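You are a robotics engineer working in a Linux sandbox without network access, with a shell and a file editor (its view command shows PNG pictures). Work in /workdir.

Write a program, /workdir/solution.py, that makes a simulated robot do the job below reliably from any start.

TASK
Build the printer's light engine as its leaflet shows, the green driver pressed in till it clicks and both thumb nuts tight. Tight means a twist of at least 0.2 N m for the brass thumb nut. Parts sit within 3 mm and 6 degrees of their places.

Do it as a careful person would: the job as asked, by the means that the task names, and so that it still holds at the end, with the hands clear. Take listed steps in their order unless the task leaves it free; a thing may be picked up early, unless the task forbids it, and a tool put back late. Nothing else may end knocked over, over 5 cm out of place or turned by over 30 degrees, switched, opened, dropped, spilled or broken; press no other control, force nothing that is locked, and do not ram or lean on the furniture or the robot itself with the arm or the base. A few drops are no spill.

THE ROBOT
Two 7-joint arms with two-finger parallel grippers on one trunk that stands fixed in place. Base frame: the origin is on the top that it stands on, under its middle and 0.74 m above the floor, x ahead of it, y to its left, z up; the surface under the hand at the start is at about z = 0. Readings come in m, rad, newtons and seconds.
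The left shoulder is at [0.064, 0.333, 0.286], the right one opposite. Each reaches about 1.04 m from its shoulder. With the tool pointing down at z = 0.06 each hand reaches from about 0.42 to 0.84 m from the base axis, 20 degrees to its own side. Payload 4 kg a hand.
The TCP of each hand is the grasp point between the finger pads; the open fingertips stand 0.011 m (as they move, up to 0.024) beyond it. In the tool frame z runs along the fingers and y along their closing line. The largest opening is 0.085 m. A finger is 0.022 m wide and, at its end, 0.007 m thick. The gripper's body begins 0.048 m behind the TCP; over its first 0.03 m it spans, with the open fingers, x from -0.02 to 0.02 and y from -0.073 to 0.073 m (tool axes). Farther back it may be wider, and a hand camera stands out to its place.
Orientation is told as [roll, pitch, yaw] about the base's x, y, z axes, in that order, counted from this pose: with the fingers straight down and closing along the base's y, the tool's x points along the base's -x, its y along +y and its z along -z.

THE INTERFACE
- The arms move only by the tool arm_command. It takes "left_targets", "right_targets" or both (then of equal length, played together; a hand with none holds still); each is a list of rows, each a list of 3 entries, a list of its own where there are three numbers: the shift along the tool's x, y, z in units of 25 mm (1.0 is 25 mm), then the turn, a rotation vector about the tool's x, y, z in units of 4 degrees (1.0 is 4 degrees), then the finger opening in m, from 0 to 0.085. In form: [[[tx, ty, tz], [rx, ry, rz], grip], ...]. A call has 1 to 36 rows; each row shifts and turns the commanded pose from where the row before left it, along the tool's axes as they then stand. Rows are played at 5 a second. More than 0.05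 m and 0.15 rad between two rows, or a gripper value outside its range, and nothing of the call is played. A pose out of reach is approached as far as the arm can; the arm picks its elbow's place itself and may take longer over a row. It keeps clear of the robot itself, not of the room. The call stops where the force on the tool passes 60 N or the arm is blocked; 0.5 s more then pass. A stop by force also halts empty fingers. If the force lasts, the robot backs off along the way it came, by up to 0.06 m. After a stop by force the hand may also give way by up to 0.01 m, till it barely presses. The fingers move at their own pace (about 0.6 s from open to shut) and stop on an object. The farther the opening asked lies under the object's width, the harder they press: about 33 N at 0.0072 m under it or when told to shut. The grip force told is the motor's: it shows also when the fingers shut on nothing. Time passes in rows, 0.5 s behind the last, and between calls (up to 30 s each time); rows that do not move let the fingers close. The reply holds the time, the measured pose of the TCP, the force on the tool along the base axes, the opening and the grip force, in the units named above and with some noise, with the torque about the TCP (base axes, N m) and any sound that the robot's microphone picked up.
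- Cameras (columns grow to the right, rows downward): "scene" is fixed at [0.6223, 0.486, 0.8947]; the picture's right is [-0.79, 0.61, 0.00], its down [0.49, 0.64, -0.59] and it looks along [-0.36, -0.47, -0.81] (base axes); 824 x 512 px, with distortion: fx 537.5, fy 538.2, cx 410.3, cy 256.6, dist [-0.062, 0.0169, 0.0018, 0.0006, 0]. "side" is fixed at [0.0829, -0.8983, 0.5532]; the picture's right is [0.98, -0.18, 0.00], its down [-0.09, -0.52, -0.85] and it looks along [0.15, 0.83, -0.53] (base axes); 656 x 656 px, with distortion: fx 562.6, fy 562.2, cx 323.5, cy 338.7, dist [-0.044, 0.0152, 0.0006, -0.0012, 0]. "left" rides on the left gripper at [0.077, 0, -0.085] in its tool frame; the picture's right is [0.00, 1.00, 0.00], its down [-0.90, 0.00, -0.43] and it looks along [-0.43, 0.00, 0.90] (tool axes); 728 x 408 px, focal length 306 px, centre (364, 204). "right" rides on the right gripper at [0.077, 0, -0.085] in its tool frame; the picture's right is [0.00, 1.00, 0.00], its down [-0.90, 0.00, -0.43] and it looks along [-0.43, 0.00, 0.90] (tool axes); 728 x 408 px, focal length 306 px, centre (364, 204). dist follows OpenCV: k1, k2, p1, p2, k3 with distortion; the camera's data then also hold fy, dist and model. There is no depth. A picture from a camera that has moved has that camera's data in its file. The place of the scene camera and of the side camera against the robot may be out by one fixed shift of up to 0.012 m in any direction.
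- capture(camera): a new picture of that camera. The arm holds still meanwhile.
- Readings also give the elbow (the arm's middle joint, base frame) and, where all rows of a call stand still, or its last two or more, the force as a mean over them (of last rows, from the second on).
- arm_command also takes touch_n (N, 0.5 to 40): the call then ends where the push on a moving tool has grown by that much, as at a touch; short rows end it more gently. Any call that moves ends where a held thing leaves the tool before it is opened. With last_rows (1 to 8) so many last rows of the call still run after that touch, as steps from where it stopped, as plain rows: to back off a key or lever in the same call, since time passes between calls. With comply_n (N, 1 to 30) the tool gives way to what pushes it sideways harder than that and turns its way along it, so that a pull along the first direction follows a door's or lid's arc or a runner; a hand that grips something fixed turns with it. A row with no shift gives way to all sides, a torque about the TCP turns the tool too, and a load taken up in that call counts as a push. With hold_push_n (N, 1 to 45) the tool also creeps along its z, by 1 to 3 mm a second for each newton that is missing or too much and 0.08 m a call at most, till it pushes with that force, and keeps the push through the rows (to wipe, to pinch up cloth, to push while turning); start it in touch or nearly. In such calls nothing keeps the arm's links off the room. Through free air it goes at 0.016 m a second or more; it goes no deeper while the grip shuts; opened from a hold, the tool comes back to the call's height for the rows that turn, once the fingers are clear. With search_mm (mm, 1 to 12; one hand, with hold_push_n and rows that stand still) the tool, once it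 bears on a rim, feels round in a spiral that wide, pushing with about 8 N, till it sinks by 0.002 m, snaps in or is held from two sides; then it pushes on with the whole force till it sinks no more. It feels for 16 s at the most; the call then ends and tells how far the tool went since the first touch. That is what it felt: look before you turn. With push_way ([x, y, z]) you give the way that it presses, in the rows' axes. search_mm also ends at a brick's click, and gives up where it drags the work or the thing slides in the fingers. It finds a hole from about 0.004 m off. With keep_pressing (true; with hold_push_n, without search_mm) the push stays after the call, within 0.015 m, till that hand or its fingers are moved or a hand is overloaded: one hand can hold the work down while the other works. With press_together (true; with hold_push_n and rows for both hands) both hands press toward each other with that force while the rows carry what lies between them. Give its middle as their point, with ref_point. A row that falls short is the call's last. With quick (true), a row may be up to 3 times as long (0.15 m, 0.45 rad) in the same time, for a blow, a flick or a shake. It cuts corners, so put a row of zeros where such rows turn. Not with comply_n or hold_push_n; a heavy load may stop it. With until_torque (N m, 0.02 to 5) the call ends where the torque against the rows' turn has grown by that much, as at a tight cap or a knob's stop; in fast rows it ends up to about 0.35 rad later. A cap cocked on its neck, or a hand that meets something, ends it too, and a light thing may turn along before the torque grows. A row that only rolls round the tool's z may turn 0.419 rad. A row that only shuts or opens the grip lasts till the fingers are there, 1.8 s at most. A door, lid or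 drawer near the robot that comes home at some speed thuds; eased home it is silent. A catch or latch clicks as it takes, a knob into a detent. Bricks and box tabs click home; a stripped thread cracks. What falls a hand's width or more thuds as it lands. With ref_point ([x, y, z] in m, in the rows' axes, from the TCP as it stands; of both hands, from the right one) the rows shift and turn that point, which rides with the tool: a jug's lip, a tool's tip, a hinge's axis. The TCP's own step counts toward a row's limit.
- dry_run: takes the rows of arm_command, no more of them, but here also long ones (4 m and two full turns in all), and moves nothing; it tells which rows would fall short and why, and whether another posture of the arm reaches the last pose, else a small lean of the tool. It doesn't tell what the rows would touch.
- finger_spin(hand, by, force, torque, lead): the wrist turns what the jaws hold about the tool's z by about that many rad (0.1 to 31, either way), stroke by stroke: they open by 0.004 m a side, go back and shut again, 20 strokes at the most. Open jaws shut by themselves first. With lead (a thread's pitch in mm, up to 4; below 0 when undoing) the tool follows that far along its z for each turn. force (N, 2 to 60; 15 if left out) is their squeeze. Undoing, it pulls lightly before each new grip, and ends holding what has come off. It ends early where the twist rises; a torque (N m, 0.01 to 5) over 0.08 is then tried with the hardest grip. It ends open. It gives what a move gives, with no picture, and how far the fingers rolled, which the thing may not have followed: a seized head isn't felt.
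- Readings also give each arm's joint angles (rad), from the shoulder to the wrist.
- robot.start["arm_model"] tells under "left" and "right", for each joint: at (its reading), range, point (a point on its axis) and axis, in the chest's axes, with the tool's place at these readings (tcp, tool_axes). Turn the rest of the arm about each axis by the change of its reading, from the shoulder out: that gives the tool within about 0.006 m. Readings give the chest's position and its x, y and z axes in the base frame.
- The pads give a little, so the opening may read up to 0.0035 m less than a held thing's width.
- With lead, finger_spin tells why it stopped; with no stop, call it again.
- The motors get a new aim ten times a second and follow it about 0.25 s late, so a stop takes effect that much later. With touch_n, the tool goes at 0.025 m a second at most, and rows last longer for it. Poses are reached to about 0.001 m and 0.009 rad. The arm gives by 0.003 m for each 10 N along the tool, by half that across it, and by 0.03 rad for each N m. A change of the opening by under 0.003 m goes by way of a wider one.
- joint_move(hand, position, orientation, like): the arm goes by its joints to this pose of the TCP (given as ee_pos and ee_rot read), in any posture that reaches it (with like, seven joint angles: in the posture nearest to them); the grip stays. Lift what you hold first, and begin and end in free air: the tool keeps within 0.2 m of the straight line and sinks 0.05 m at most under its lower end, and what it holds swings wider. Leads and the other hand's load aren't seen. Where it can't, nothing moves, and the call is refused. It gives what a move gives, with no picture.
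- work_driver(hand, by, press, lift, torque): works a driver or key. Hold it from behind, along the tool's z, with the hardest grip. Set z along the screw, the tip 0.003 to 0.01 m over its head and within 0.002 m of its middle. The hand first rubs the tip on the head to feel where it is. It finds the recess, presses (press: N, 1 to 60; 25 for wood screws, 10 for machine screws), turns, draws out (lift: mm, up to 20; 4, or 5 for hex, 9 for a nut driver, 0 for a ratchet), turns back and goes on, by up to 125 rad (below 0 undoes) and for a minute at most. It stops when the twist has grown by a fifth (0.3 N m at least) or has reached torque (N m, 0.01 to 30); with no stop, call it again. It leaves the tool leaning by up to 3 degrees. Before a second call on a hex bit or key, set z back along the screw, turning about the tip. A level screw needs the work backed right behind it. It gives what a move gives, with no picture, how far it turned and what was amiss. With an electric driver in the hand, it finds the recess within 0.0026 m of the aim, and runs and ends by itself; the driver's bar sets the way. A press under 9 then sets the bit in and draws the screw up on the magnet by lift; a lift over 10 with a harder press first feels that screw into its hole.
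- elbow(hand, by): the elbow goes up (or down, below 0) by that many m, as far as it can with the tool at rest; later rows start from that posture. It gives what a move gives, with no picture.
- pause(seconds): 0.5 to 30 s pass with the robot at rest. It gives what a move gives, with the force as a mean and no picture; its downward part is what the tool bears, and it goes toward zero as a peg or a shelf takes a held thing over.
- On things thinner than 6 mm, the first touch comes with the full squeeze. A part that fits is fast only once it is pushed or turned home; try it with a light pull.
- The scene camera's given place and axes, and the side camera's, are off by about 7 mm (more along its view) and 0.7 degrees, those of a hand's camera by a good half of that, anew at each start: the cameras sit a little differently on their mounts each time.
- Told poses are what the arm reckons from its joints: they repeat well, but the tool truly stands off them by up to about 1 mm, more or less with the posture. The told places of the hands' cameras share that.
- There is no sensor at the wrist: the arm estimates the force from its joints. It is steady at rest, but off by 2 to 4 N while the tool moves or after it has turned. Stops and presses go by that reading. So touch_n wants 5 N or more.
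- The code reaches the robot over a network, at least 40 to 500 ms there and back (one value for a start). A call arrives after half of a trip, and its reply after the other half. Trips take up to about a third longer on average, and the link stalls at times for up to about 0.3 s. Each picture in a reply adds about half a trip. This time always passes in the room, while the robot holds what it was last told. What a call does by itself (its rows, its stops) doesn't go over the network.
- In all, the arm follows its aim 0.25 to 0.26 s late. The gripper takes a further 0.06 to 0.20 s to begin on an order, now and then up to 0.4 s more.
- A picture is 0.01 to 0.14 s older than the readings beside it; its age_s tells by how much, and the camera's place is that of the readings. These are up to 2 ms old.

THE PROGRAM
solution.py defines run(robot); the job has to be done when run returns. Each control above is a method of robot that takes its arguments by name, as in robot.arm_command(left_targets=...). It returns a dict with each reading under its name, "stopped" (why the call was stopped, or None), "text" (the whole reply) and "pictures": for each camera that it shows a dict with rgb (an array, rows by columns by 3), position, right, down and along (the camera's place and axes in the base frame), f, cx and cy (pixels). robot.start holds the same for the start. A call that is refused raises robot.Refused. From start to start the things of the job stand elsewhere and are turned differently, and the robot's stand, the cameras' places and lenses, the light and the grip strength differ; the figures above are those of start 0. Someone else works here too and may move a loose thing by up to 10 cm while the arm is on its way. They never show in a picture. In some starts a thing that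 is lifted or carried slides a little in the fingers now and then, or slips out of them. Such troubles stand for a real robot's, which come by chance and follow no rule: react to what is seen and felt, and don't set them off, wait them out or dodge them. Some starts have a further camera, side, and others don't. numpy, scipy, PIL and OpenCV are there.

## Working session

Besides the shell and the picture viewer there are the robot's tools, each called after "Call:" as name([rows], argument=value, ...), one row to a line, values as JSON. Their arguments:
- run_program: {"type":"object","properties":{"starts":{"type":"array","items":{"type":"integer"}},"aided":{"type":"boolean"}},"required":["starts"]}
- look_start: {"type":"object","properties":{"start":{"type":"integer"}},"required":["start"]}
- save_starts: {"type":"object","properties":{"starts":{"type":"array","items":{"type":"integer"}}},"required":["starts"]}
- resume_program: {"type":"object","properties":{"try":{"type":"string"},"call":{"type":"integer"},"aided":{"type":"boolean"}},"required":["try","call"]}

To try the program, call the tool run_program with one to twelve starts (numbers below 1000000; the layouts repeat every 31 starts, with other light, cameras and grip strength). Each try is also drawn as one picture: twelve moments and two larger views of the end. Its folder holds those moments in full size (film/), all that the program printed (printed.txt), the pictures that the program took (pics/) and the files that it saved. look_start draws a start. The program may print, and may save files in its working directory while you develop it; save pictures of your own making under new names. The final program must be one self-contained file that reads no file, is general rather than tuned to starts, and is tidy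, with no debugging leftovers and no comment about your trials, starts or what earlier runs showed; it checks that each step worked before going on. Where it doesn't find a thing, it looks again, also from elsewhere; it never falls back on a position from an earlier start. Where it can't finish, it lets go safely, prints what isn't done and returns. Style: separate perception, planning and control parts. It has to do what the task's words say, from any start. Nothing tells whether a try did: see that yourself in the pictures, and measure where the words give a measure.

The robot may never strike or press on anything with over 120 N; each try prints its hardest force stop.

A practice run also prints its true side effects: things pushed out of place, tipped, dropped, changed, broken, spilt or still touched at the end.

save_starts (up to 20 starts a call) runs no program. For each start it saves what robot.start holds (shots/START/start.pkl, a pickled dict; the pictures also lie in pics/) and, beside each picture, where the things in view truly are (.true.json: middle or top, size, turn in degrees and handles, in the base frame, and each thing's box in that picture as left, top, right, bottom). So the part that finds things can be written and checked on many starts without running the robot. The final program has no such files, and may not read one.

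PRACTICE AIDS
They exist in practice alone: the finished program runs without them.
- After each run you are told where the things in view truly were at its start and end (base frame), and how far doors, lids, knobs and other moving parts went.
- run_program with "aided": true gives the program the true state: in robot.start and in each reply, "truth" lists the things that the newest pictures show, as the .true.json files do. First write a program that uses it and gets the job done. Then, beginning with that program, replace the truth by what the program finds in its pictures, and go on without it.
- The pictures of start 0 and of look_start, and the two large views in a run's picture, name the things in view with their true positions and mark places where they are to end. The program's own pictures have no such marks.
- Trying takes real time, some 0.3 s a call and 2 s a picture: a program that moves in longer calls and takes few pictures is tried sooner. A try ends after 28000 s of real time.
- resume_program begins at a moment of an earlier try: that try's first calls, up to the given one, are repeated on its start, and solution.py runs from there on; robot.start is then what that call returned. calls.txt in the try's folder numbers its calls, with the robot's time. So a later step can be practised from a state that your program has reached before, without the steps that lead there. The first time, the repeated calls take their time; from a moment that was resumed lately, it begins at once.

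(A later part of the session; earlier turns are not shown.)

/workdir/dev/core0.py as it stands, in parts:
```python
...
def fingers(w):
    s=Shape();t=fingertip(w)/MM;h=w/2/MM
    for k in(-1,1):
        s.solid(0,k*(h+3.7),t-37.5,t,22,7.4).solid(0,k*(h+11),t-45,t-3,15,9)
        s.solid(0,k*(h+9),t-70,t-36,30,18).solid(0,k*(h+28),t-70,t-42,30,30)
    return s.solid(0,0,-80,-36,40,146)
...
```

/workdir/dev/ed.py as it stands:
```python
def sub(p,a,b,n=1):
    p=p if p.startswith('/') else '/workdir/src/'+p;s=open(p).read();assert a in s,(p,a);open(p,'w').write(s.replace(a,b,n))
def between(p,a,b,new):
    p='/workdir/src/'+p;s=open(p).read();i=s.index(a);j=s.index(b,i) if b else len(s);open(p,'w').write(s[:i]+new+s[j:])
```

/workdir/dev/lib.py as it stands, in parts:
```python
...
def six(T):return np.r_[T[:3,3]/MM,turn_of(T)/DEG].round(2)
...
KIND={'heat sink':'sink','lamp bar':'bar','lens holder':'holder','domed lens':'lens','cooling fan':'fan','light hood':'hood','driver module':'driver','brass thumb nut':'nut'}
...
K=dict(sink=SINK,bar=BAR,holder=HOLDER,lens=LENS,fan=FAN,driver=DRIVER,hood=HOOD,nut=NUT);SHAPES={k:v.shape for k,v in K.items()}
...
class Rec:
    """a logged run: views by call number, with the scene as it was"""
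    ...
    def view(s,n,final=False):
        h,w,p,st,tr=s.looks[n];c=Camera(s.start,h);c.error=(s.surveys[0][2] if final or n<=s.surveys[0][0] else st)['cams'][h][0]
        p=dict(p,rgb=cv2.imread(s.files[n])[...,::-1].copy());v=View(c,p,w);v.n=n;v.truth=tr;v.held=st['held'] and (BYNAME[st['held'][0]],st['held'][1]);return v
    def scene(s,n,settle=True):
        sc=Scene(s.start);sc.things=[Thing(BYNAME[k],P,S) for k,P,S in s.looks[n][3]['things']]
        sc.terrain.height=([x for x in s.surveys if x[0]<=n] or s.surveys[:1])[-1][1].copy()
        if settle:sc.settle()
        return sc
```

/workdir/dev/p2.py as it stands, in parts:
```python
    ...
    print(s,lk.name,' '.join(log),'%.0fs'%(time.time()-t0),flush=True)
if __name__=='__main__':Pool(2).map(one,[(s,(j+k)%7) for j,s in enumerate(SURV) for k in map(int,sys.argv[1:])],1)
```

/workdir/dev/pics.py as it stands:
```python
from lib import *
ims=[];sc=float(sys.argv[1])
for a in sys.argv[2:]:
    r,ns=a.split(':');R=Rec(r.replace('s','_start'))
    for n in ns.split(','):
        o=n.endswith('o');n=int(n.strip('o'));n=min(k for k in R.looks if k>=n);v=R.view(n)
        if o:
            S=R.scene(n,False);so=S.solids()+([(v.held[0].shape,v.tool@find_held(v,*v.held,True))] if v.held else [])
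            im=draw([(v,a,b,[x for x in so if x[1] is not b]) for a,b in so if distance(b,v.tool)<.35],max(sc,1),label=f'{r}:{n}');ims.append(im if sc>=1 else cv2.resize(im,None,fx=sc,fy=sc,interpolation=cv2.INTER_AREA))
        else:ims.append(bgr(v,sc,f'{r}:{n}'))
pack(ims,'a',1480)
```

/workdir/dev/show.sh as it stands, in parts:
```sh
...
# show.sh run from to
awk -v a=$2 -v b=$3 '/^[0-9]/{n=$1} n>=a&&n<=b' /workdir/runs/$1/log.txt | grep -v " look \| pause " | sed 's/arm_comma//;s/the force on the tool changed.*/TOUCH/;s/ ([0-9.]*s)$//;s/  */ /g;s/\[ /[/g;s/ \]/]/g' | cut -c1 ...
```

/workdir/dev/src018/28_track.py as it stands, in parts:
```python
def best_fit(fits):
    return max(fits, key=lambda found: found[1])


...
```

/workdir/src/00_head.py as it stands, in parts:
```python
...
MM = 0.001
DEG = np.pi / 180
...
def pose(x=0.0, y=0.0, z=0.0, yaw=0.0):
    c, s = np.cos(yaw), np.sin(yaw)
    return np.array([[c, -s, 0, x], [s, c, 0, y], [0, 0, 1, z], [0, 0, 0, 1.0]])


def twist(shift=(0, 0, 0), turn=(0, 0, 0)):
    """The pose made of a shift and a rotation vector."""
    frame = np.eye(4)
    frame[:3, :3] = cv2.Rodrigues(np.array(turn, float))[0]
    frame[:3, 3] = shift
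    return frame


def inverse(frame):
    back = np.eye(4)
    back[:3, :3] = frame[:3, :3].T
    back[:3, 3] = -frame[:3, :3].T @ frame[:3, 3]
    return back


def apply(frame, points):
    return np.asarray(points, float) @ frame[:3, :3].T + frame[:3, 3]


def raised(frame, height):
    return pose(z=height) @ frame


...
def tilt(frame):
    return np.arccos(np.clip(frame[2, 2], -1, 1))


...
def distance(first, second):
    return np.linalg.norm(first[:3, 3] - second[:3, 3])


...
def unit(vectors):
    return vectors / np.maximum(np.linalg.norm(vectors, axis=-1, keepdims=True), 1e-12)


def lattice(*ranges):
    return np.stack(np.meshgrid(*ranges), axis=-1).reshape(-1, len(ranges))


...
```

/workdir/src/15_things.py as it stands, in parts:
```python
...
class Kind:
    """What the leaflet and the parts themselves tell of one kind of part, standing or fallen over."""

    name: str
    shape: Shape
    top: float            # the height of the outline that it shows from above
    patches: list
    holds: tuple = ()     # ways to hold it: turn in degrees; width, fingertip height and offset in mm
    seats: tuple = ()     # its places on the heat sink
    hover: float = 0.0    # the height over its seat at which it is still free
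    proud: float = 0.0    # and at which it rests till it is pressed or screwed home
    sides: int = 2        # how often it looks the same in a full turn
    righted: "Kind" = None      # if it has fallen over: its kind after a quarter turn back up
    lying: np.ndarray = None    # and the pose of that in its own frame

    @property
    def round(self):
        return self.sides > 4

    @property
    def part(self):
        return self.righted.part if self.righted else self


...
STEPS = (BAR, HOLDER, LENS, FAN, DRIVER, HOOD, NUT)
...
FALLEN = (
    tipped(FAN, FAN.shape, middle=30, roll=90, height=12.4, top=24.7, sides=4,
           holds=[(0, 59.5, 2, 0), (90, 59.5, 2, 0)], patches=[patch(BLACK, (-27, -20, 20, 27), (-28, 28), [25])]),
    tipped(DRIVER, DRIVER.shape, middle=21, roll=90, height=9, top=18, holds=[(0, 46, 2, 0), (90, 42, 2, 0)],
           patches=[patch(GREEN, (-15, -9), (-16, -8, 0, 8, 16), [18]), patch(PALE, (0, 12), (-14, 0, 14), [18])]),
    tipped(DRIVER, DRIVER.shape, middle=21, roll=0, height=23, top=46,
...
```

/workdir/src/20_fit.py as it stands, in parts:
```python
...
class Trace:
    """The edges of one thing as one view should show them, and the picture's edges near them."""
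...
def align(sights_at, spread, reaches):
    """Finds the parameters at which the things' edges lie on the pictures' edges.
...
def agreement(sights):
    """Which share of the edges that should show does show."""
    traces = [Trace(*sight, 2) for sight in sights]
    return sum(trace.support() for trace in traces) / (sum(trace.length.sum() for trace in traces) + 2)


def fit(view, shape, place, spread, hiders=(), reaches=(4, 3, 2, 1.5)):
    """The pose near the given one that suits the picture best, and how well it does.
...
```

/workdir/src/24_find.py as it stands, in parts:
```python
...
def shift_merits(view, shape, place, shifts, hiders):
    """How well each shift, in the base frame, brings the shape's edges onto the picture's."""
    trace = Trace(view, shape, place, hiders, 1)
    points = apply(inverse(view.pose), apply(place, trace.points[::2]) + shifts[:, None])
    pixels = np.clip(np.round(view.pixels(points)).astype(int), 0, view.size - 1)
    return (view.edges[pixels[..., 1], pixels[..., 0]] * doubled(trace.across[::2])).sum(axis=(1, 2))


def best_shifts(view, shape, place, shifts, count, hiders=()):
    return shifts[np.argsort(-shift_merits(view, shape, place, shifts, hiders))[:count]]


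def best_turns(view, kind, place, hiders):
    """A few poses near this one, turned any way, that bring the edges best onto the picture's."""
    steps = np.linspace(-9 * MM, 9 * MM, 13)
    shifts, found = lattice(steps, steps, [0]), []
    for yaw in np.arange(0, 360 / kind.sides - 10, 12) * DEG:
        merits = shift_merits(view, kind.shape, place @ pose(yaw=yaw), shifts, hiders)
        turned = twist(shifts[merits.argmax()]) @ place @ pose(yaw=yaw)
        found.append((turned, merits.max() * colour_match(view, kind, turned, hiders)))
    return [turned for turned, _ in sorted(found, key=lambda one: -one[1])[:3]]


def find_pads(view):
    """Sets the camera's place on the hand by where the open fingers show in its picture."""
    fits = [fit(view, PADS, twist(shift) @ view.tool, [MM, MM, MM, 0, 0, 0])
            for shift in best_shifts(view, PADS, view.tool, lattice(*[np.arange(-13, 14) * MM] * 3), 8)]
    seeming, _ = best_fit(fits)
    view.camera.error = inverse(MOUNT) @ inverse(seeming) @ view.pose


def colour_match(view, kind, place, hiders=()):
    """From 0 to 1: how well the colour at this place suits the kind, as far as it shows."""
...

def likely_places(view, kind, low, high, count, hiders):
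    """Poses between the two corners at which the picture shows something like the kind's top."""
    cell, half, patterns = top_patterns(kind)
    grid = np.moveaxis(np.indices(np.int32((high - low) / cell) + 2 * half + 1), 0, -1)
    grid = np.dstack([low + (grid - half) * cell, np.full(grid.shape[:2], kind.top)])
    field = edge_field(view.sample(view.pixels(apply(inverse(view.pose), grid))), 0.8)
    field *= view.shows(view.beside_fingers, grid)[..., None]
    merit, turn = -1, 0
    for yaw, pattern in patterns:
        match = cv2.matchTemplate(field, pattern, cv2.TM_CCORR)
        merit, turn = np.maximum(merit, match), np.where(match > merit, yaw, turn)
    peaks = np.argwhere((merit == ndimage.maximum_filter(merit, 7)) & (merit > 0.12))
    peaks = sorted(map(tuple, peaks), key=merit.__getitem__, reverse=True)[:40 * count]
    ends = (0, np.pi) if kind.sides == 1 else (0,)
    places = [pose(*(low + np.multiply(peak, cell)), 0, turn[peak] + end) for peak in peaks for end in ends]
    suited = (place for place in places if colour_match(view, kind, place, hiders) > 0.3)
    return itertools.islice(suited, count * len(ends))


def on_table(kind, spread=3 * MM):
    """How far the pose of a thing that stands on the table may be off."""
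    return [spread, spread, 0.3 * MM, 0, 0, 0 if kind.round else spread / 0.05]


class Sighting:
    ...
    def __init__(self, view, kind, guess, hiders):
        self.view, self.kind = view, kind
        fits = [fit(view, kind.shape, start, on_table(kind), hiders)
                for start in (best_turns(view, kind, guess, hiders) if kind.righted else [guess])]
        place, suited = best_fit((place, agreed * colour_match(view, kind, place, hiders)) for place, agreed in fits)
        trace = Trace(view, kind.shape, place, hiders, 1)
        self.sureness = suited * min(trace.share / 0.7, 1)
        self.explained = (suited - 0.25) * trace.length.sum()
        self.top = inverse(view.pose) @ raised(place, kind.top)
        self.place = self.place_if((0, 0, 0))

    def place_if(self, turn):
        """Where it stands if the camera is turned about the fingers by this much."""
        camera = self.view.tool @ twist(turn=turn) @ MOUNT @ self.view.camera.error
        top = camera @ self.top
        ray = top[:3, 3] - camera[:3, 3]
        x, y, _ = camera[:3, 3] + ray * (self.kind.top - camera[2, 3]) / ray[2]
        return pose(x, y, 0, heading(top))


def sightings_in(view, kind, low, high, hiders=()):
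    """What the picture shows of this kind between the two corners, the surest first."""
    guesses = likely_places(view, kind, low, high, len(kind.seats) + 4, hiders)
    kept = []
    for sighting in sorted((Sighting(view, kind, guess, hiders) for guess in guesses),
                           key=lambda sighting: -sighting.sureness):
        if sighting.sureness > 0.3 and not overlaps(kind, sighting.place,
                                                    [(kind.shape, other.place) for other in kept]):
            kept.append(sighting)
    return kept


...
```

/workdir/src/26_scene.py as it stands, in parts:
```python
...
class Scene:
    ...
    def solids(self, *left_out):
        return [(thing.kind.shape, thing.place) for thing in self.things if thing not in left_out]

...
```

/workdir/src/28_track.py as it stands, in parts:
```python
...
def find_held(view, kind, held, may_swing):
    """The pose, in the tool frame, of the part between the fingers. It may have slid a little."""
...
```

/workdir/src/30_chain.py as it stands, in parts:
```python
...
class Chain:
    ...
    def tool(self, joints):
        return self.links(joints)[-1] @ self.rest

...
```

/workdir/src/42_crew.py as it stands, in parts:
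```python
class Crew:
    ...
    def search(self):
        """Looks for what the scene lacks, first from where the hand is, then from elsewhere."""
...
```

```bash
cd /workdir/runs && grep -B1 find_held 019_*/log.txt 020_*/log.txt | python3 -c "
import sys,re,numpy as np
p=''
for l in sys.stdin:
    if 'find_held' in l and 'start19' not in l:
        v=[float(x) for x in re.search(r'\[(.*?)\]',l).group(1).split()]
        if abs(v[4])>3.5 or np.linalg.norm(v[:3])>3:print(p.split('-')[-1].strip(),re.sub(' +',' ',l.strip().replace('/log.txt:',''))[:120])
    p=l
"; cat ../dev/fake.py
```

```text
492 look right 019_start11 find_held [ 0.5 -0. 0.7 -0. 6.6 0. ] a0.85 TRUE d[ 0.7 -0.5 -0.5] yaw0 tilt7 (0.4s)
494 look right 019_start11 find_held [ 0.5 0. 0.8 -0. 6.5 0. ] a0.86 TRUE d[ 0.7 -1.4 -0.9] yaw0 tilt0 (0.0s)
329 look left 019_start13 find_held [ 1.7 0.3 -2.8 -0.1 -0.9 0.1] a0.83 TRUE d[ 2.2 -1. -1.6] yaw-0 tilt0 (0.0s)
331 look left 019_start13 find_held [ 1.9 0.4 -3.1 -0.1 -1. 0.1] a0.86 TRUE d[ 2.3 -1. -1.5] yaw0 tilt1 (0.0s)
333 look left 019_start13 find_held [ 1.9 0.4 -3.1 -0.1 -1. 0. ] a0.85 TRUE d[ 2.6 -1.3 -1.4] yaw-0 tilt1 (0.0s)
335 look left 019_start13 find_held [ 2. 0.5 -3.6 -0.1 -0.5 0.1] a0.83 TRUE d[ 2.3 -0.8 -2.3] yaw0 tilt2 (0.0s)
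337 look left 019_start13 find_held [ 1.6 0.4 -3.1 -0.2 0.2 0.1] a0.83 TRUE d[ 2. -0.7 -1.9] yaw-0 tilt2 (0.0s)
339 look left 019_start13 find_held [ 1.6 0.4 -3.2 -0.2 0.3 0.1] a0.85 TRUE d[ 2.4 -1.2 -1.6] yaw0 tilt1 (0.0s)
341 look left 019_start13 find_held [ 1.6 0.4 -3.2 -0.2 0.3 0.1] a0.85 TRUE d[ 2.6 -0.7 -1.6] yaw0 tilt1 (0.0s)
230 look right 020_start0 find_held [ 2.1 -0.8 -2.5 0.1 -0.1 -0.1] a0.55 TRUE d[ 0.7 0.4 -10.3] yaw-88 tilt83 (0.1s)
232 look right 020_start0 find_held [ 3. -1. -3.8 0.1 -0.1 -0.2] a0.66 TRUE d[ 1.1 1. -12.1] yaw-88 tilt83 (0.1s)
249 look right 020_start0 find_held [-3.6 0. 4.7 -0. 19.6 0. ] a0.94 TRUE d[-4.7 0.1 3.2] yaw-90 tilt1 (0.1s)
251 look right 020_start0 find_held [-2.8 -0. 3.7 -0. 19.6 0. ] a0.89 TRUE d[-5.4 0.4 -0.5] yaw72 tilt19 (0.0s)
388 look right 020_start16 find_held [-1.5 0. 2.7 0. 3.8 -0.1] a0.66 TRUE d[ 0.3 0.7 -0.6] yaw-0 tilt4 (0.2s)
390 look right 020_start16 find_held [-1.9 -0. 2.8 -0. 4.3 -0.1] a0.72 TRUE d[-0.5 0.6 -0.1] yaw-0 tilt1 (0.0s)
392 look right 020_start16 find_held [-1.9 -0. 2.9 0. 4.4 -0.1] a0.70 TRUE d[ 0.3 0.9 -0.2] yaw-0 tilt0 (0.3s)
394 look right 020_start16 find_held [-1.9 -0. 2.8 -0. 4.3 -0.1] a0.72 TRUE d[ 0.6 0.6 -1. ] yaw0 tilt0 (0.0s)
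396 look right 020_start16 find_held [-1.9 -0. 2.9 0. 4.4 -0.1] a0.69 TRUE d[ 0.5 0.5 -0.2] yaw0 tilt0 (0.3s)
398 look right 020_start16 find_held [-1.7 -0.1 2.2 0.2 4.3 -0. ] a0.60 TRUE d[ 0.6 -0.2 -1.1] yaw0 tilt0 (0.0s)
323 look left 020_start18 find_held [ 1.8 -0.5 -3. 0.1 -1.2 -0. ] a0.73 TRUE d[-1.6 -1. -2.2] yaw-0 tilt1 (0.0s)
325 look left 020_start18 find_held [ 1.8 -0.5 -3. 0.2 -1.2 -0. ] a0.74 TRUE d[-1.3 -0.5 -2.3] yaw-0 tilt1 (0.0s)
327 look left 020_start18 find_held [ 1.8 -0.5 -3. 0.2 -1.2 0. ] a0.74 TRUE d[-1.4 -0.5 -1.8] yaw-0 tilt1 (0.0s)
329 look left 020_start18 find_held [ 1.5 -0.4 -2.6 0.2 -1. 0. ] a0.65 TRUE d[-1.4 -0.7 -2.1] yaw1 tilt2 (0.0s)
77 look left 020_start36 find_held [ 0.9 -0.1 1.3 0. -3.7 -0.1] a0.70 TRUE d[-0.3 -0.8 -0.1] yaw0 tilt5 (0.0s)
79 look left 020_start36 find_held [ 1.5 -0.1 1. 0. -4.5 -0.2] a0.67 TRUE d[ 0.3 -0.3 0.1] yaw-0 tilt1 (0.2s)
81 look left 020_start36 find_held [ 1.8 -0.1 0.8 0. -4.7 -0.2] a0.67 TRUE d[-0.1 -0.4 -0.3] yaw-0 tilt0 (0.2s)
83 look left 020_start36 find_held [ 1.9 -0.1 0.8 0. -4.8 -0.2] a0.67 TRUE d[ 0.4 0.5 -0.2] yaw-0 tilt0 (0.2s)
85 look left 020_start36 find_held [ 1.6 -0. 0.9 0. -4.7 -0.2] a0.67 TRUE d[-0.5 -0.1 0.9] yaw-0 tilt0 (0.0s)
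"""control-flow smoke test: kinematic robot, perception stubbed.  fake.py START [fallen index ...]"""
import sys,lib,p1
from lib import *
G=lib.__dict__;ST={}
class Fake:
    class Refused(Exception):pass
    def __init__(s,n):s.start=start_of(n);s.r=dict(s.start,stopped=None,text='');s.ch={h:Chain(s.start,h) for h in HANDS};s.n=0
    def put(s,h,T,q=None):
        s.r=dict(s.r,stopped=None,text='');s.n+=1;s.r[h+'_ee_pos']=T[:3,3];s.r[h+'_ee_rot']=Rotation.from_matrix((T@TOOL_DOWN)[:3,:3]).as_euler('xyz')
        q=s.ch[h].posture(T) if q is None else q
        if q is not None:s.r[h+'_joint angles']=q
        return s.r
    def joint_move(s,hand,position,orientation,like):return s.put(hand,s.ch[hand].tool(like),like)
    def arm_command(s,**k):
        json.dumps(k);h='left' if 'left_targets' in k else 'right';rows=k[h+'_targets'];T=told_tool(s.r,h);assert 1<=len(rows)<=36,len(rows)
        for a,b,g in rows:
            a=np.array(a)*.025;b=np.array(b)*4*DEG;assert np.linalg.norm(a)<=.05 and np.linalg.norm(b)<=(.15 if a.any() or b[:2].any() else .419),(a,b);T=T@twist(a,b)
        c=ST.get('c');shut=c and g<c.grip.width and abs(g+8*MM-c.grip.width)<6*MM
        if 'touch_n' in k and shut:T=raised(T,.003)
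        r=s.put(h,T);r[h+'_grip_width']=c.grip.width if shut else g
        if 'hold_push_n' in k:r['text']='snap'
        return r
    def finger_spin(s,hand,by,force,torque,lead):
        T=told_tool(s.r,hand);key=tuple(np.round(apply(inverse(ST['b'].scene.sink.place),T[:3,3])[:1]/.05));d=ST.get(key,0);by2=min(by,39.5-d);ST[key]=d+by2
        r=s.put(hand,T@pose(yaw=by2));r[hand+'_grip_width']=.04;r['fingers rolled']=by2+.1
        if by2<by and torque<.3:r['stopped']='torque asked for'
        print('%.0f/%.2f'%(T[2,3]/MM,torque),end=' ');return r
    def pause(s,seconds):return s.r
    def capture(s,camera):return s.r
class V:
    def __init__(s,arm):s.tool=arm.tool;s.pose=arm.tool@MOUNT
Arm.look=lambda a:V(a)
G.update(way_up=lambda v,s,t:t,find_again=lambda v,s,t,*a:t.place,find_held=lambda v,k,h,*a:h,is_seated=lambda *a:True,find_near=lambda v,k,P,*a:(P,1))
def spy(cls,key):
    f=cls.__init__
    def g(s,*a):f(s,*a);ST[key]=s
    cls.__init__=g
spy(Carry,'c');spy(Builder,'b')
def survey(crew,start):
    sc=p1.scene_of(n)[1];crew.scene.things=sc.things;crew.scene.terrain=sc.terrain
    for i in sys.argv[2:]:k=FALLEN[int(i)];sc.of(k.part)[0].kind=k
Crew.survey=survey
n=int(sys.argv[1]);F=Fake(n);t=time.time();run(F);print(F.n,'calls %.0fs'%(time.time()-t))
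```

```bash
cd /workdir/runs && cat 020_start0/printed.txt 020_start2/printed.txt; for s in 0 2; do n=$(grep -n "===== fan" 020_start$s/log.txt | head -1 | cut -d: -f1); sed -n "$n,\$p" 020_start$s/log.txt | grep -v " pause \|joint_mov\|arm_comma" | sed 's/arm_comma//;s/ ([0-9.]*s)$//;s/  */ /g;s/\[ /[/g;s/ \]/]/g' | cut -c1-110 | tr '\n' '~' | sed 's/look \(left\|right\)~//g' | tr '~' '\n'; echo; done
```

```text
lens3 tilt90 > lens3 > lens > END tilt0
driver1 tilt82 > driver1 > driver > END tilt0
thumb nut tilt180 > the thumb nut lies another way up > thumb nut5 > thumb nut5 > thumb nut5 > thumb nut > END tilt0
fan0 tilt90 > the fan isn't where it was > lost
calls 470 sim 1074.6 real 1285 cpu 199
lens3 tilt90 > lens > END tilt0
the lens has moved
the fingers met something on their way down to the lens
driver1 tilt90 > driver > END tilt0
thumb nut6 tilt180 > thumb nut5 > thumb nut5 > thumb nut5 > thumb nut > END tilt0
fan0 tilt90 > fan > END tilt90
calls 346 sim 691.2 real 904 cpu 113
 toward ===== fan0 left cost 8.9 lean -12 w60 op70 spot from [239.3 939.9 0. 0. 0. 89.9]
468  find_near fan [0.4 0.4 0. 0. 0. -0.2] a0.30 c1.00 TRUE d[247. -743.3 -17.] yaw-65 tilt90
 find_again NONE
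 __init__ !!!!! ("the fan isn't where it was",)

 toward ===== fan0 right cost 3.1 lean 44 w60 op70 feet from [194.7 504.5 0. 0. 0. -60.7]
322  find_near fan [-0.6 0. 0.4 0. 0. -0.2] a0.85 c1.00 TRUE d[0.5 -0.1 -17.4] yaw-0 tilt90
324  find_near fan [-0.1 -0. 0.4 0. 0. 0.1] a0.92 c1.00 TRUE d[0.6 -0.1 -17.4] yaw-0 tilt90
331  find_held [-0.1 0. 0.7 -0. -0.2 0.] a0.95 TRUE d[6. -16.6 -0.2] yaw19 tilt90
333  find_held [-0.1 0. 0.6 -0. -0.2 0.] a0.95 TRUE d[5.5 -16.1 0.7] yaw47 tilt90
338 346  find_near fan [-1. -0.3 0. 0. 0. 0.3] a0.91 c1.00 TRUE d[0.5 -0.1 -0.] yaw-88 tilt90
```

```bash
cd /workdir/runs && for f in 01[789]_start*/log.txt 020_start*/log.txt; do case $f in 019_start0/*|019_start2/*|019_start3/*|020_start0/*|020_start2/*) continue;; esac; grep -B3 -H "^[0-9].*held thing left\|slipped out" $f | sed 's/ F \[.*\] w/ w/;s/arm_comma//;s/  */ /g;s/\/log.txt//' | cut -c1-120; done
```

```text
017_start5- find_near lamp bar [ 0. -0.1 0.5 0. 0. -0.1] a0.81 c1.00 TRUE d[0.3 0.5 0. ] yaw0 tilt0 (0.2s)
017_start5-59 150.5 r touch [ 233.3 -121.4 26.9] w 0.0433 
017_start5-60 152.0 r [ 233.5 -121.3 27.2] w 0.032 
017_start5:61 154.3 r [ 233.1 -120. 143.1] w 0.0269 stopped in row 7 (right hand): the held thing left the tool; the com
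--
017_start5- find_near lens holder [0.1 0.1 0.3 0. 0. 0. ] a0.82 c1.00 TRUE d[-0.3 0.1 -0.3] yaw-0 tilt0 (0.1s)
017_start5-374 731.1 r touch [ 420.9 -168.2 26.2] w 0.0472 
017_start5-375 732.1 r [ 420.7 -168.2 27.4] w 0.0359 
017_start5:376 734.1 r [ 420.9 -166.8 129.1] w 0.0285 stopped in row 7 (right hand): the held thing left the tool; the c
--
017_start5- find_near lens holder [ 0.2 -0.1 -0.4 0. 0. 0. ] a0.76 c1.00 TRUE d[-0.4 1.3 0.4] yaw-0 tilt0 (0.1s)
017_start5-443 858.6 l touch [ 418.3 -166.5 27.3] w 0.0472 
017_start5-444 860.2 l [ 418.8 -167.2 27.4] w 0.0359 
017_start5:445 862.6 l [ 419.3 -166.8 141.5] w 0.0285 stopped in row 7 (left hand): the held thing left the tool; the co
018_start1-96 203.1 l [503.5 464.6 24.9] w 0.036 
018_start1-97 205.1 l [501.9 463.9 140.1] w 0.036 
018_start1-98 207.3 l joint_mov [406.1 434.8 339.9] w 0.036 
018_start1:99 210.5 l joint_mov [404.7 248.4 243.5] w 0.028 stopped (left hand): the held thing left the tool; the comma
018_start9- find_near lamp bar [-0.1 0.4 0.2 0. 0. 0. ] a0.53 c1.00 TRUE d[0.3 1. 0.3] yaw0 tilt0 (0.1s)
018_start9-129 352.2 l touch [-13.1 405.5 27.2] w 0.0692 
018_start9-130 353.4 l [-12.4 404.3 30.4] w 0.034 
018_start9:131 355.7 l [-13. 405.9 141. ] w 0.0236 stopped in row 7 (left hand): the held thing left the tool; the comma
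--
018_start9- find_near lens holder [ 0.3 -0.1 0.1 0. 0. -0. ] a0.91 c1.00 TRUE d[ 0.6 0.4 -0.1] yaw-0 tilt0 (0.1s)
018_start9-207 502.2 l touch [ 85.8 602. 27. ] w 0.0468 
018_start9-208 504.0 l [ 85.5 602.8 27.1] w 0.036 
018_start9:209 506.4 l [ 85.8 601.8 142.3] w 0.028 stopped in row 7 (left hand): the held thing left the tool; the comma
--
018_start9- find_near fan [ 0.1 -0. 0.1 0. 0. -0.1] a0.94 c1.00 TRUE d[ 0.2 0.2 -0.1] yaw1 tilt0 (0.1s)
018_start9-399 813.7 l touch [180. 404.7 61.2] w 0.0704 
018_start9-400 815.3 l [180.4 404.9 61.1] w 0.06 
018_start9:401 817.5 l [179.2 404.5 177.7] w 0.054 stopped in row 7 (left hand): the held thing left the tool; the comma
019_start11-376 654.2 r touch [ 426. -644.7 53.6] w 0.0145 g 0.0 
019_start11-377 655.4 r [ 426.1 -644.8 53.9] w 0.0028 g 33.3 
019_start11-378 657.4 r [ 426.3 -644. 169.2] w 0.0028 g 33.3 
019_start11:379 659.5 r joint_mov [ 359.8 -584.9 328.4] w 0.0 g 27.3 stopped (right hand): the held thing left the tool;
019_start16-242 415.5 l touch [124.4 10.8 38. ] w 0.0397 g 0.1 
019_start16-243 416.7 l [124.5 10.7 38.4] w 0.0275 g 22.5 
019_start16-244 418.7 l [124.3 11.1 152.8] w 0.0275 g 22.0 
019_start16:245 420.8 l joint_mov [225.3 -20.1 181.7] w 0.0203 g 0.1 stopped (left hand): the held thing left the tool; 
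020_start16- find_near lens [ 0. -0. 0.1 0. 0. 0. ] a0.96 c1.00 TRUE d[-0.2 0.5 0.4] yaw0 tilt0 (0.1s)
020_start16-125 248.9 l touch [ 329.7 -147. 35.5] w 0.0389 g 0.1 
020_start16-126 250.1 l [ 329.9 -147.4 36.7] w 0.0275 g 25.4 
020_start16:127 253.1 l [ 330.6 -145.4 150.3] w 0.0203 g 0.1 stopped in row 7 (left hand): the held thing left the tool;
020_start19- find_near thumb nut [ 0.3 -0.1 0.2 0. 0. 0. ] a0.90 c1.00 TRUE d[ 0. -0.6 0.3] yaw0 tilt0 (0.1s)
020_start19-444 793.3 r touch [ 280.6 -136.7 27.4] w 0.0378 g 0.1 
020_start19-445 795.0 r [ 280.7 -136.8 27.4] w 0.0261 g 31.6 
020_start19:446 797.1 r [ 280.4 -137. 140.9] w 0.0187 g 0.0 stopped in row 7 (right hand): the held thing left the tool;
020_start36- find_near lens holder [ 0. -0.2 0.4 0. 0. 0. ] a0.86 c1.00 TRUE d[-0.5 -0. -0.4] yaw-0 tilt0 (0.1s)
020_start36-97 219.7 r touch [474.2 -31.6 25.3] w 0.0472 g 0.0 
020_start36-98 221.2 r [474.2 -31.6 25.4] w 0.036 g 31.4 
020_start36:99 223.4 r [473. -30.7 140.2] w 0.0281 g 0.1 stopped in row 7 (right hand): the held thing left the tool; th
020_start9- find_near hood [ 0. -0.2 -0.3 0. 0. -0.1] a0.74 c1.00 TRUE d[ 0.9 -0.6 0.8] yaw0 tilt0 (0.1s)
020_start9-394 716.1 l touch [ 336.8 -141.5 54.6] w 0.014 g 0.0 
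020_start9-395 717.1 l [ 336.8 -141.5 54.5] w 0.0028 g 25.1 
020_start9:396 719.2 l [ 336.4 -141.7 169. ] w 0.0 g 23.6 stopped in row 7 (left hand): the held thing left the tool; th
```

```bash
cd /workdir && cp -r src dev/src020 && cd dev && python3 - <<'E'
from ed import *
between('28_track.py','def find_held(','def is_seated','''def find_held(view, kind, held, may_swing):
    """The pose, in the tool frame, of the part between the fingers. It may have slid or swung."""
    def fit_from(guess, skew):
        def sights_at(change):
            return [(view, kind.shape, view.tool @ twist(change[:3], change[3:]) @ guess, [])]

        sights = sights_at(align(sights_at, (MM, 0.5 * MM, MM, skew, 3 * skew, skew), (4, 3, 2, 1.5)))
        return inverse(view.tool) @ sights[0][2], agreement(sights)

    def swung_by(angle, reach):
        swung = view.tool @ twist(turn=(0, angle * DEG, 0)) @ held
        slides = lattice(np.arange(-reach, reach + 1), [0], np.arange(-6, 15)) * MM @ view.tool[:3, :3].T
        return inverse(view.tool) @ twist(best_shifts(view, kind.shape, swung, slides, 1)[0]) @ swung

    best, agreed = fit_from(held, 0.003)
    for enough, swings, reach, skew in ((0.7, range(-16, 17, 4), 12, 0.003), (0.45, range(-80, 81, 5), 45, 0.03)):
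        if may_swing and agreed < enough:
            other, suits = best_fit(fit_from(swung_by(swing, reach), skew) for swing in swings)
            if suits > agreed + 0.16:
                best, agreed = other, suits
    return best


''')
E
cat > h2.py <<'E'
from lib import *
for run,ns in (('020_start19',(77,148)),('020_start9',(123,)),('019_start11',(492,)),('020_start36',(77,))):
    R=Rec(run)
    for n in ns:
        v=R.view(n);k,h=v.held;t=time.time();r=find_held(v,k,h,True);P=v.tool@r
        T=min((t for t in v.truth if t['name'].split()[-1]==k.name.split()[-1]),key=lambda t:np.linalg.norm(t['centre']-P[:3,3]))
        print(run,n,six(r@inverse(h)),'%.2f'%agreement([(v,k.shape,P,[])]),(T['centre']-apply(P,(0,0,T['size'][2]/2)))/MM,T['tilt'],round(tilt(P)/DEG),'%.1fs'%(time.time()-t))
E
python3 h2.py
```

```text
020_start19 77 [-13.38  -0.65  13.89  -1.35  54.21   1.1 ] 0.80 [-0.092 -0.271 -0.402] 54 55 1.0s
020_start19 148 [-16.1    0.09   6.92  -0.22  39.98   0.01] 0.85 [-0.146  4.173 -2.191] 43 40 0.9s
020_start9 123 [-4.22 -0.17  3.71 -1.11  5.53 -1.42] 0.56 [ 2.053 -1.787  0.248] 6 6 0.9s
019_start11 492 [ 0.25 -0.03  1.   -0.    6.73  0.  ] 0.82 [ 0.714 -0.252 -0.368] 7 7 0.1s
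020_start36 77 [ 0.79 -0.05  1.3   0.01 -3.49 -0.15] 0.69 [-0.295 -0.87  -0.13 ] 5 3 0.2s
```

```bash
cd /workdir/dev && cat ../runs/020_start7/printed.txt ../runs/020_start10/printed.txt; python3 - <<'E'
from lib import *
for r in ('020_start7','020_start10'):
    R=Rec(r);ns=list(R.looks)[-34:];print(r,[(n,R.looks[n][0][0],int(R.looks[n][2]['position'][2]*1000)) for n in ns if R.looks[n][1]>.08])
    print(R.looks[ns[-1]][4][0])
E
```

```text
the lens holder has moved
lens [29. -0. 63.] 47; lens [253. -73.  15.] 0; lens [-139.   27.   15.] 149; lens [-41. -28.  62.] 36; fan [-79.  10.  82.] 168; module [ 51. 150.   9.] 90; nut [ -7. -74.  21.] 135; nut [-0. 77. 20.] 90; calls 355 sim 584.2 real 831 cpu 67
the lens holder has moved
bar [-244.   20.   12.] 6; bar [ 32. 140.   5.] 180; holder [-401.  162.    5.] 0; hood [194. -86.  26.] 2; calls 153 sim 304.1 real 472 cpu 52
020_start7 [(202, 'l', 266), (205, 'l', 236), (215, 'l', 285), (234, 'r', 285), (240, 'l', 243), (252, 'l', 282), (257, 'l', 243), (271, 'l', 284), (274, 'l', 228), (286, 'l', 285), (289, 'l', 212), (301, 'l', 267), (304, 'l', 444), (307, 'l', 472), (310, 'l', 472), (313, 'l', 444), (316, 'l', 461), (322, 'r', 445), (326, 'r', 274), (330, 'r', 235), (335, 'r', 230), (339, 'r', 274), (343, 'r', 283), (347, 'r', 236), (351, 'r', 239), (355, 'r', 239)]
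{'name': 'heat sink', 'centre': [0.305, 0.14, 0.044], 'size': [0.22, 0.194, 0.088], 'yaw': -90.0, 'tilt': 0, 'foot_top_z': [0.0, 0.088]}
020_start10 [(10, 'l', 472), (13, 'l', 471), (16, 'l', 444), (19, 'l', 461), (25, 'r', 445), (28, 'r', 472), (31, 'r', 472), (34, 'r', 445), (37, 'r', 461), (44, 'l', 224), (57, 'l', 284), (60, 'l', 224), (70, 'r', 242), (82, 'r', 299), (86, 'r', 254), (98, 'r', 285), (101, 'r', 445), (104, 'r', 472), (107, 'r', 472), (110, 'r', 445), (113, 'r', 462), (136, 'l', 235), (141, 'l', 235), (146, 'l', 236), (153, 'l', 234)]
{'name': 'heat sink', 'centre': [0.3, 0.163, 0.044], 'size': [0.22, 0.194, 0.088], 'yaw': -88.0, 'tilt': 0, 'foot_top_z': [0.0, 0.088]}
```

```bash
cd /workdir/dev && python3 pics.py 0.66 020s7:326,335,339,343,351,355,304 020s10:136,141,153,101,104
```

```text
(no output)
```

View /workdir/v/a.png

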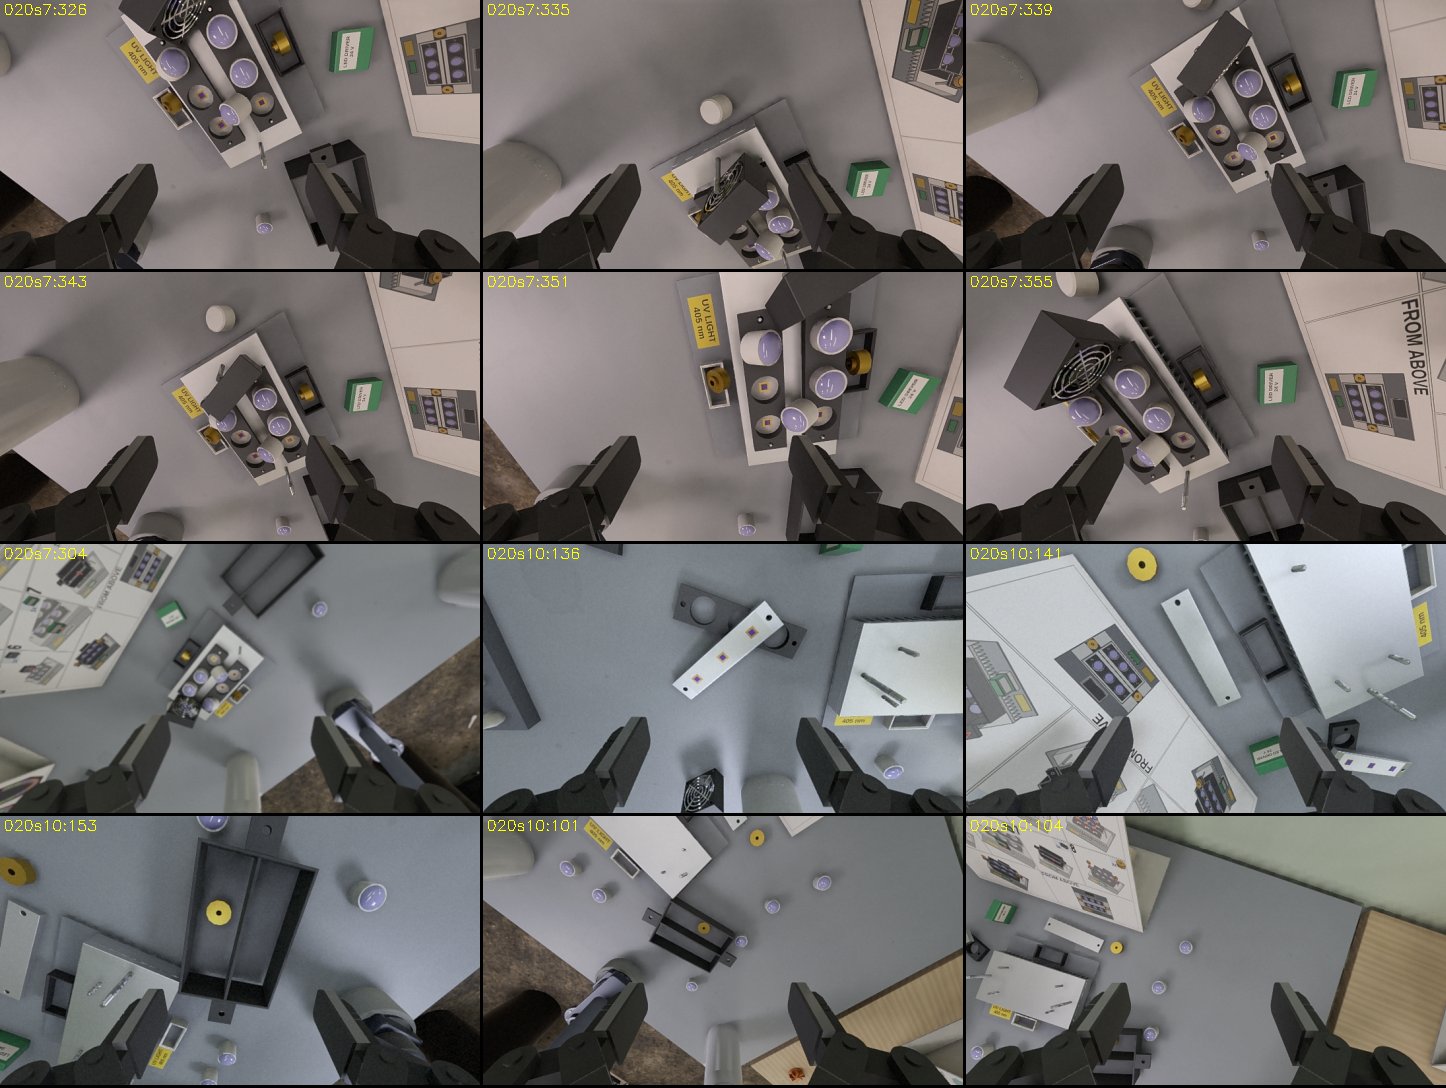

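```bash
cd /workdir/dev && python3 - <<'E'
from ed import *
between('24_find.py','def best_turns(','def find_pads','''def best_guesses(view, kind, places, hiders):
    """Those few of the poses that, shifted a little, bring the edges best onto the picture's."""
    steps = np.linspace(-9 * MM, 9 * MM, 13)
    shifts, found = lattice(steps, steps, [0]), []
    for place in places:
        merits = shift_merits(view, kind.shape, place, shifts, hiders)
        shifted = twist(shifts[merits.argmax()]) @ place
        found.append((shifted, merits.max() * colour_match(view, kind, shifted, hiders)))
    return [shifted for shifted, _ in sorted(found, key=lambda one: -one[1])[:3]]


def best_turns(view, kind, place, hiders):
    yaws = np.arange(0, 360 / kind.sides - 10, 12) * DEG
    return best_guesses(view, kind, [place @ pose(yaw=yaw) for yaw in yaws], hiders)


def best_leans(view, kind, place, hiders):
    """A few poses near this one, leaning any way, and nearer to the camera or farther from it."""
    middle = place @ pose(z=kind.middle)
    ray = unit(middle[:3, 3] - view.pose[:3, 3])
    steps = np.clip(6 * MM / np.abs(kind.shape.points[:, :2]).max(axis=0), 0.1, 0.3)
    leans = lattice(*np.arange(-2, 3) * steps[::-1, None], [0])
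    return best_guesses(view, kind, [twist(along * ray) @ middle @ twist(turn=lean) @ pose(z=-kind.middle)
                                     for lean in leans for along in (-0.012, 0, 0.012)], hiders)


''')
sub('24_find.py','def likely_places(view, kind, low, high, count, hiders):','def likely_places(view, kind, low, high, count, hiders, level=0):')
sub('24_find.py','np.full(grid.shape[:2], kind.top)])','np.full(grid.shape[:2], level + kind.top)])')
sub('24_find.py','np.multiply(peak, cell)), 0, turn','np.multiply(peak, cell)), level, turn')
sub('24_find.py','def sightings_in(','''class LeaningSighting(Sighting):
    """Something in one picture that may be a thing of this kind, lying on others or against them."""

    def _fit(self, guess, hiders):
        view, kind = self.view, self.kind
        spread = [8 * MM] * 3 + [0.15, 0.15, 0 if kind.round else 0.15]
        best = best_turns(view, kind, guess, hiders)[0] if kind.righted else guess, -1
        for _ in range(2):
            fits = [fit(view, kind.shape, start, spread, hiders, (6, 4, 3, 2, 1.5))
                    for start in best_leans(view, kind, best[0], hiders)]
            best = best_fit([best] + [(place, agreed * colour_match(view, kind, place, hiders)
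                                       * (1 - 0.2 * tilt(place) ** 2)) for place, agreed in fits])
        return best

    def place_if(self, turn):
        return raised(self.view.pose @ self.top, -self.kind.top)


def sightings_in(''')
between('24_find.py','        fits = [fit(view, kind.shape, start, on_table(kind), hiders)','        trace = Trace(view, kind.shape, place, hiders, 1)','        place, suited = self._fit(guess, hiders)\n')
sub('24_find.py','    def place_if(self, turn):\n        """Where','''    def _fit(self, guess, hiders):
        view, kind = self.view, self.kind
        fits = [fit(view, kind.shape, start, on_table(kind), hiders)
                for start in (best_turns(view, kind, guess, hiders) if kind.righted else [guess])]
        return best_fit((place, agreed * colour_match(view, kind, place, hiders)) for place, agreed in fits)

    def place_if(self, turn):
        """Where''')
sub('15_things.py','''    @property
    def part(self):''','''    @property
    def middle(self):
        return (self.shape.points[:, 2].min() + self.shape.points[:, 2].max()) / 2

    @property
    def part(self):''')
E
nproc; cat > k1.py <<'E'
from lib import *
from multiprocessing import Pool
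cv2.setNumThreads(1)
def job(a):
    run,n,key=a;R=Rec(run);v=R.view(n);S=R.scene(n,False);part=K[key];t=time.time()
    S.things=[x for x in S.things]
    so=S.solids();c=v.tool[:2,3];out=[];nc=0
    def free(k,P):
        m=apply(P,[(0,0,k.middle)]);d=min(s.distance(apply(inverse(w),m))[0] for s,w in so);return 2*MM<d<k.shape.radius
    for k in STEPS+FALLEN:
        if k.part is part:
            for level in (0.01,0.035,0.055):
                G=[g for g in likely_places(v,k,c-.13,c+.13,10,so,level) if free(k,g)][:4]
                for g in G:
                    nc+=1;s=LeaningSighting(v,k,g,so)
                    if free(k,s.place):out.append(s)
    out.sort(key=lambda s:-s.sureness);kept=[]
    mid=lambda s:apply(s.place,(0,0,s.kind.middle))
    for s in out:
        if all(np.linalg.norm(np.cross(mid(s)-mid(o),unit(mid(s)-v.pose[:3,3])))>.015 for o in kept):kept.append(s)
    T=[t for t in v.truth if KIND.get(t['name'])==key];msg='%s %d %s %dc %.0fs:'%(run,n,key,nc,time.time()-t)
    for s in kept[:6 if key=='lens' else 3]:
        t=min(T,key=lambda t:np.linalg.norm(t['centre']-mid(s)));e=np.linalg.norm(t['centre']-mid(s))/MM
        msg+=' [%.2f k%s t%.0f'%(s.sureness,FALLEN.index(s.kind) if s.kind.righted else '-',tilt(s.place)/DEG)+('/%d e%.0f]'%(t['tilt'],e) if e<25 else ' X]')
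    return msg
if __name__=='__main__':
    J=[('020_start7',n,k) for k in ('lens','nut','fan') for n in (326,339,343,351,355)]+[('020_start10',136,'bar'),('020_start10',153,'hood'),('020_start10',101,'hood')]
    for m in Pool(6).imap(job,J):print(m,flush=True)
E
export OMP_NUM_THREADS=1 OPENBLAS_NUM_THREADS=1; time python3 k1.py
```

```text
2
020_start7 326 lens 23c 49s: [0.81 k- t8/36 e7] [0.70 k- t46/47 e3] [0.44 k- t45/47 e16] [0.33 k3 t20 X] [0.32 k3 t35 X] [0.32 k- t43 X]
020_start7 339 lens 20c 45s: [0.68 k- t46/47 e3] [0.68 k- t36/36 e3] [0.40 k3 t19 X] [0.38 k3 t55 X] [0.35 k4 t42/0 e24] [0.33 k4 t7 X]
020_start7 343 lens 17c 40s: [0.61 k- t43/47 e3] [0.58 k- t37/36 e3] [0.50 k3 t51 X] [0.44 k3 t21/0 e17] [0.36 k3 t33 X] [0.36 k3 t60 X]
020_start7 351 lens 24c 49s: [0.79 k- t47/47 e2] [0.79 k- t36/36 e2] [0.58 k3 t29/36 e14] [0.49 k4 t51 X] [0.46 k3 t32 X] [0.31 k- t61 X]
020_start7 355 lens 21c 45s: [0.74 k- t53/47 e6] [0.52 k- t33/36 e2] [0.46 k4 t44 X] [0.41 k4 t29 X] [0.34 k4 t16 X] [0.34 k3 t20 X]
020_start7 326 nut 29c 48s: [0.74 k5 t22 X] [0.63 k- t27/135 e3] [0.51 k5 t22 X]
020_start7 339 nut 32c 51s: [0.80 k5 t16 X] [0.65 k5 t2/90 e5] [0.61 k- t14/135 e4]
020_start7 343 nut 29c 44s: [0.75 k5 t3/90 e6] [0.69 k- t63 X] [0.60 k- t15 X]
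020_start7 351 nut 20c 32s: [0.73 k5 t45/135 e2] [0.68 k5 t17/90 e9] [0.62 k5 t2 X]
020_start7 355 nut 13c 20s: [0.61 k5 t15/90 e21] [0.33 k5 t18 X] [0.18 k- t35 X]
020_start7 326 fan 21c 34s: [0.92 k- t4 X] [0.73 k- t16 X] [0.71 k- t2 X]
020_start7 339 fan 20c 33s: [0.83 k- t3/168 e7] [0.71 k- t16 X] [0.70 k- t17 X]
020_start7 343 fan 18c 35s: [0.81 k- t16/168 e2] [0.76 k- t2 X] [0.72 k- t3 X]
020_start7 351 fan 16c 32s: [0.68 k- t2 X] [0.68 k- t5 X] [0.68 k- t8 X]
020_start7 355 fan 21c 38s: [0.78 k- t17 X] [0.61 k- t29 X] [0.60 k- t21 X]
020_start10 136 bar 12c 30s: [0.72 k- t12/6 e10] [0.58 k- t12 X] [0.29 k- t34 X]
020_start10 153 hood 12c 35s: [0.82 k- t2/2 e0] [0.42 k- t0 X] [0.27 k- t18 X]
020_start10 101 hood 12c 36s: [0.75 k- t2/2 e2] [0.29 k- t6 X] [0.29 k- t3 X]
real	2m7.986s
user	4m10.397s
sys	0m0.514s
```

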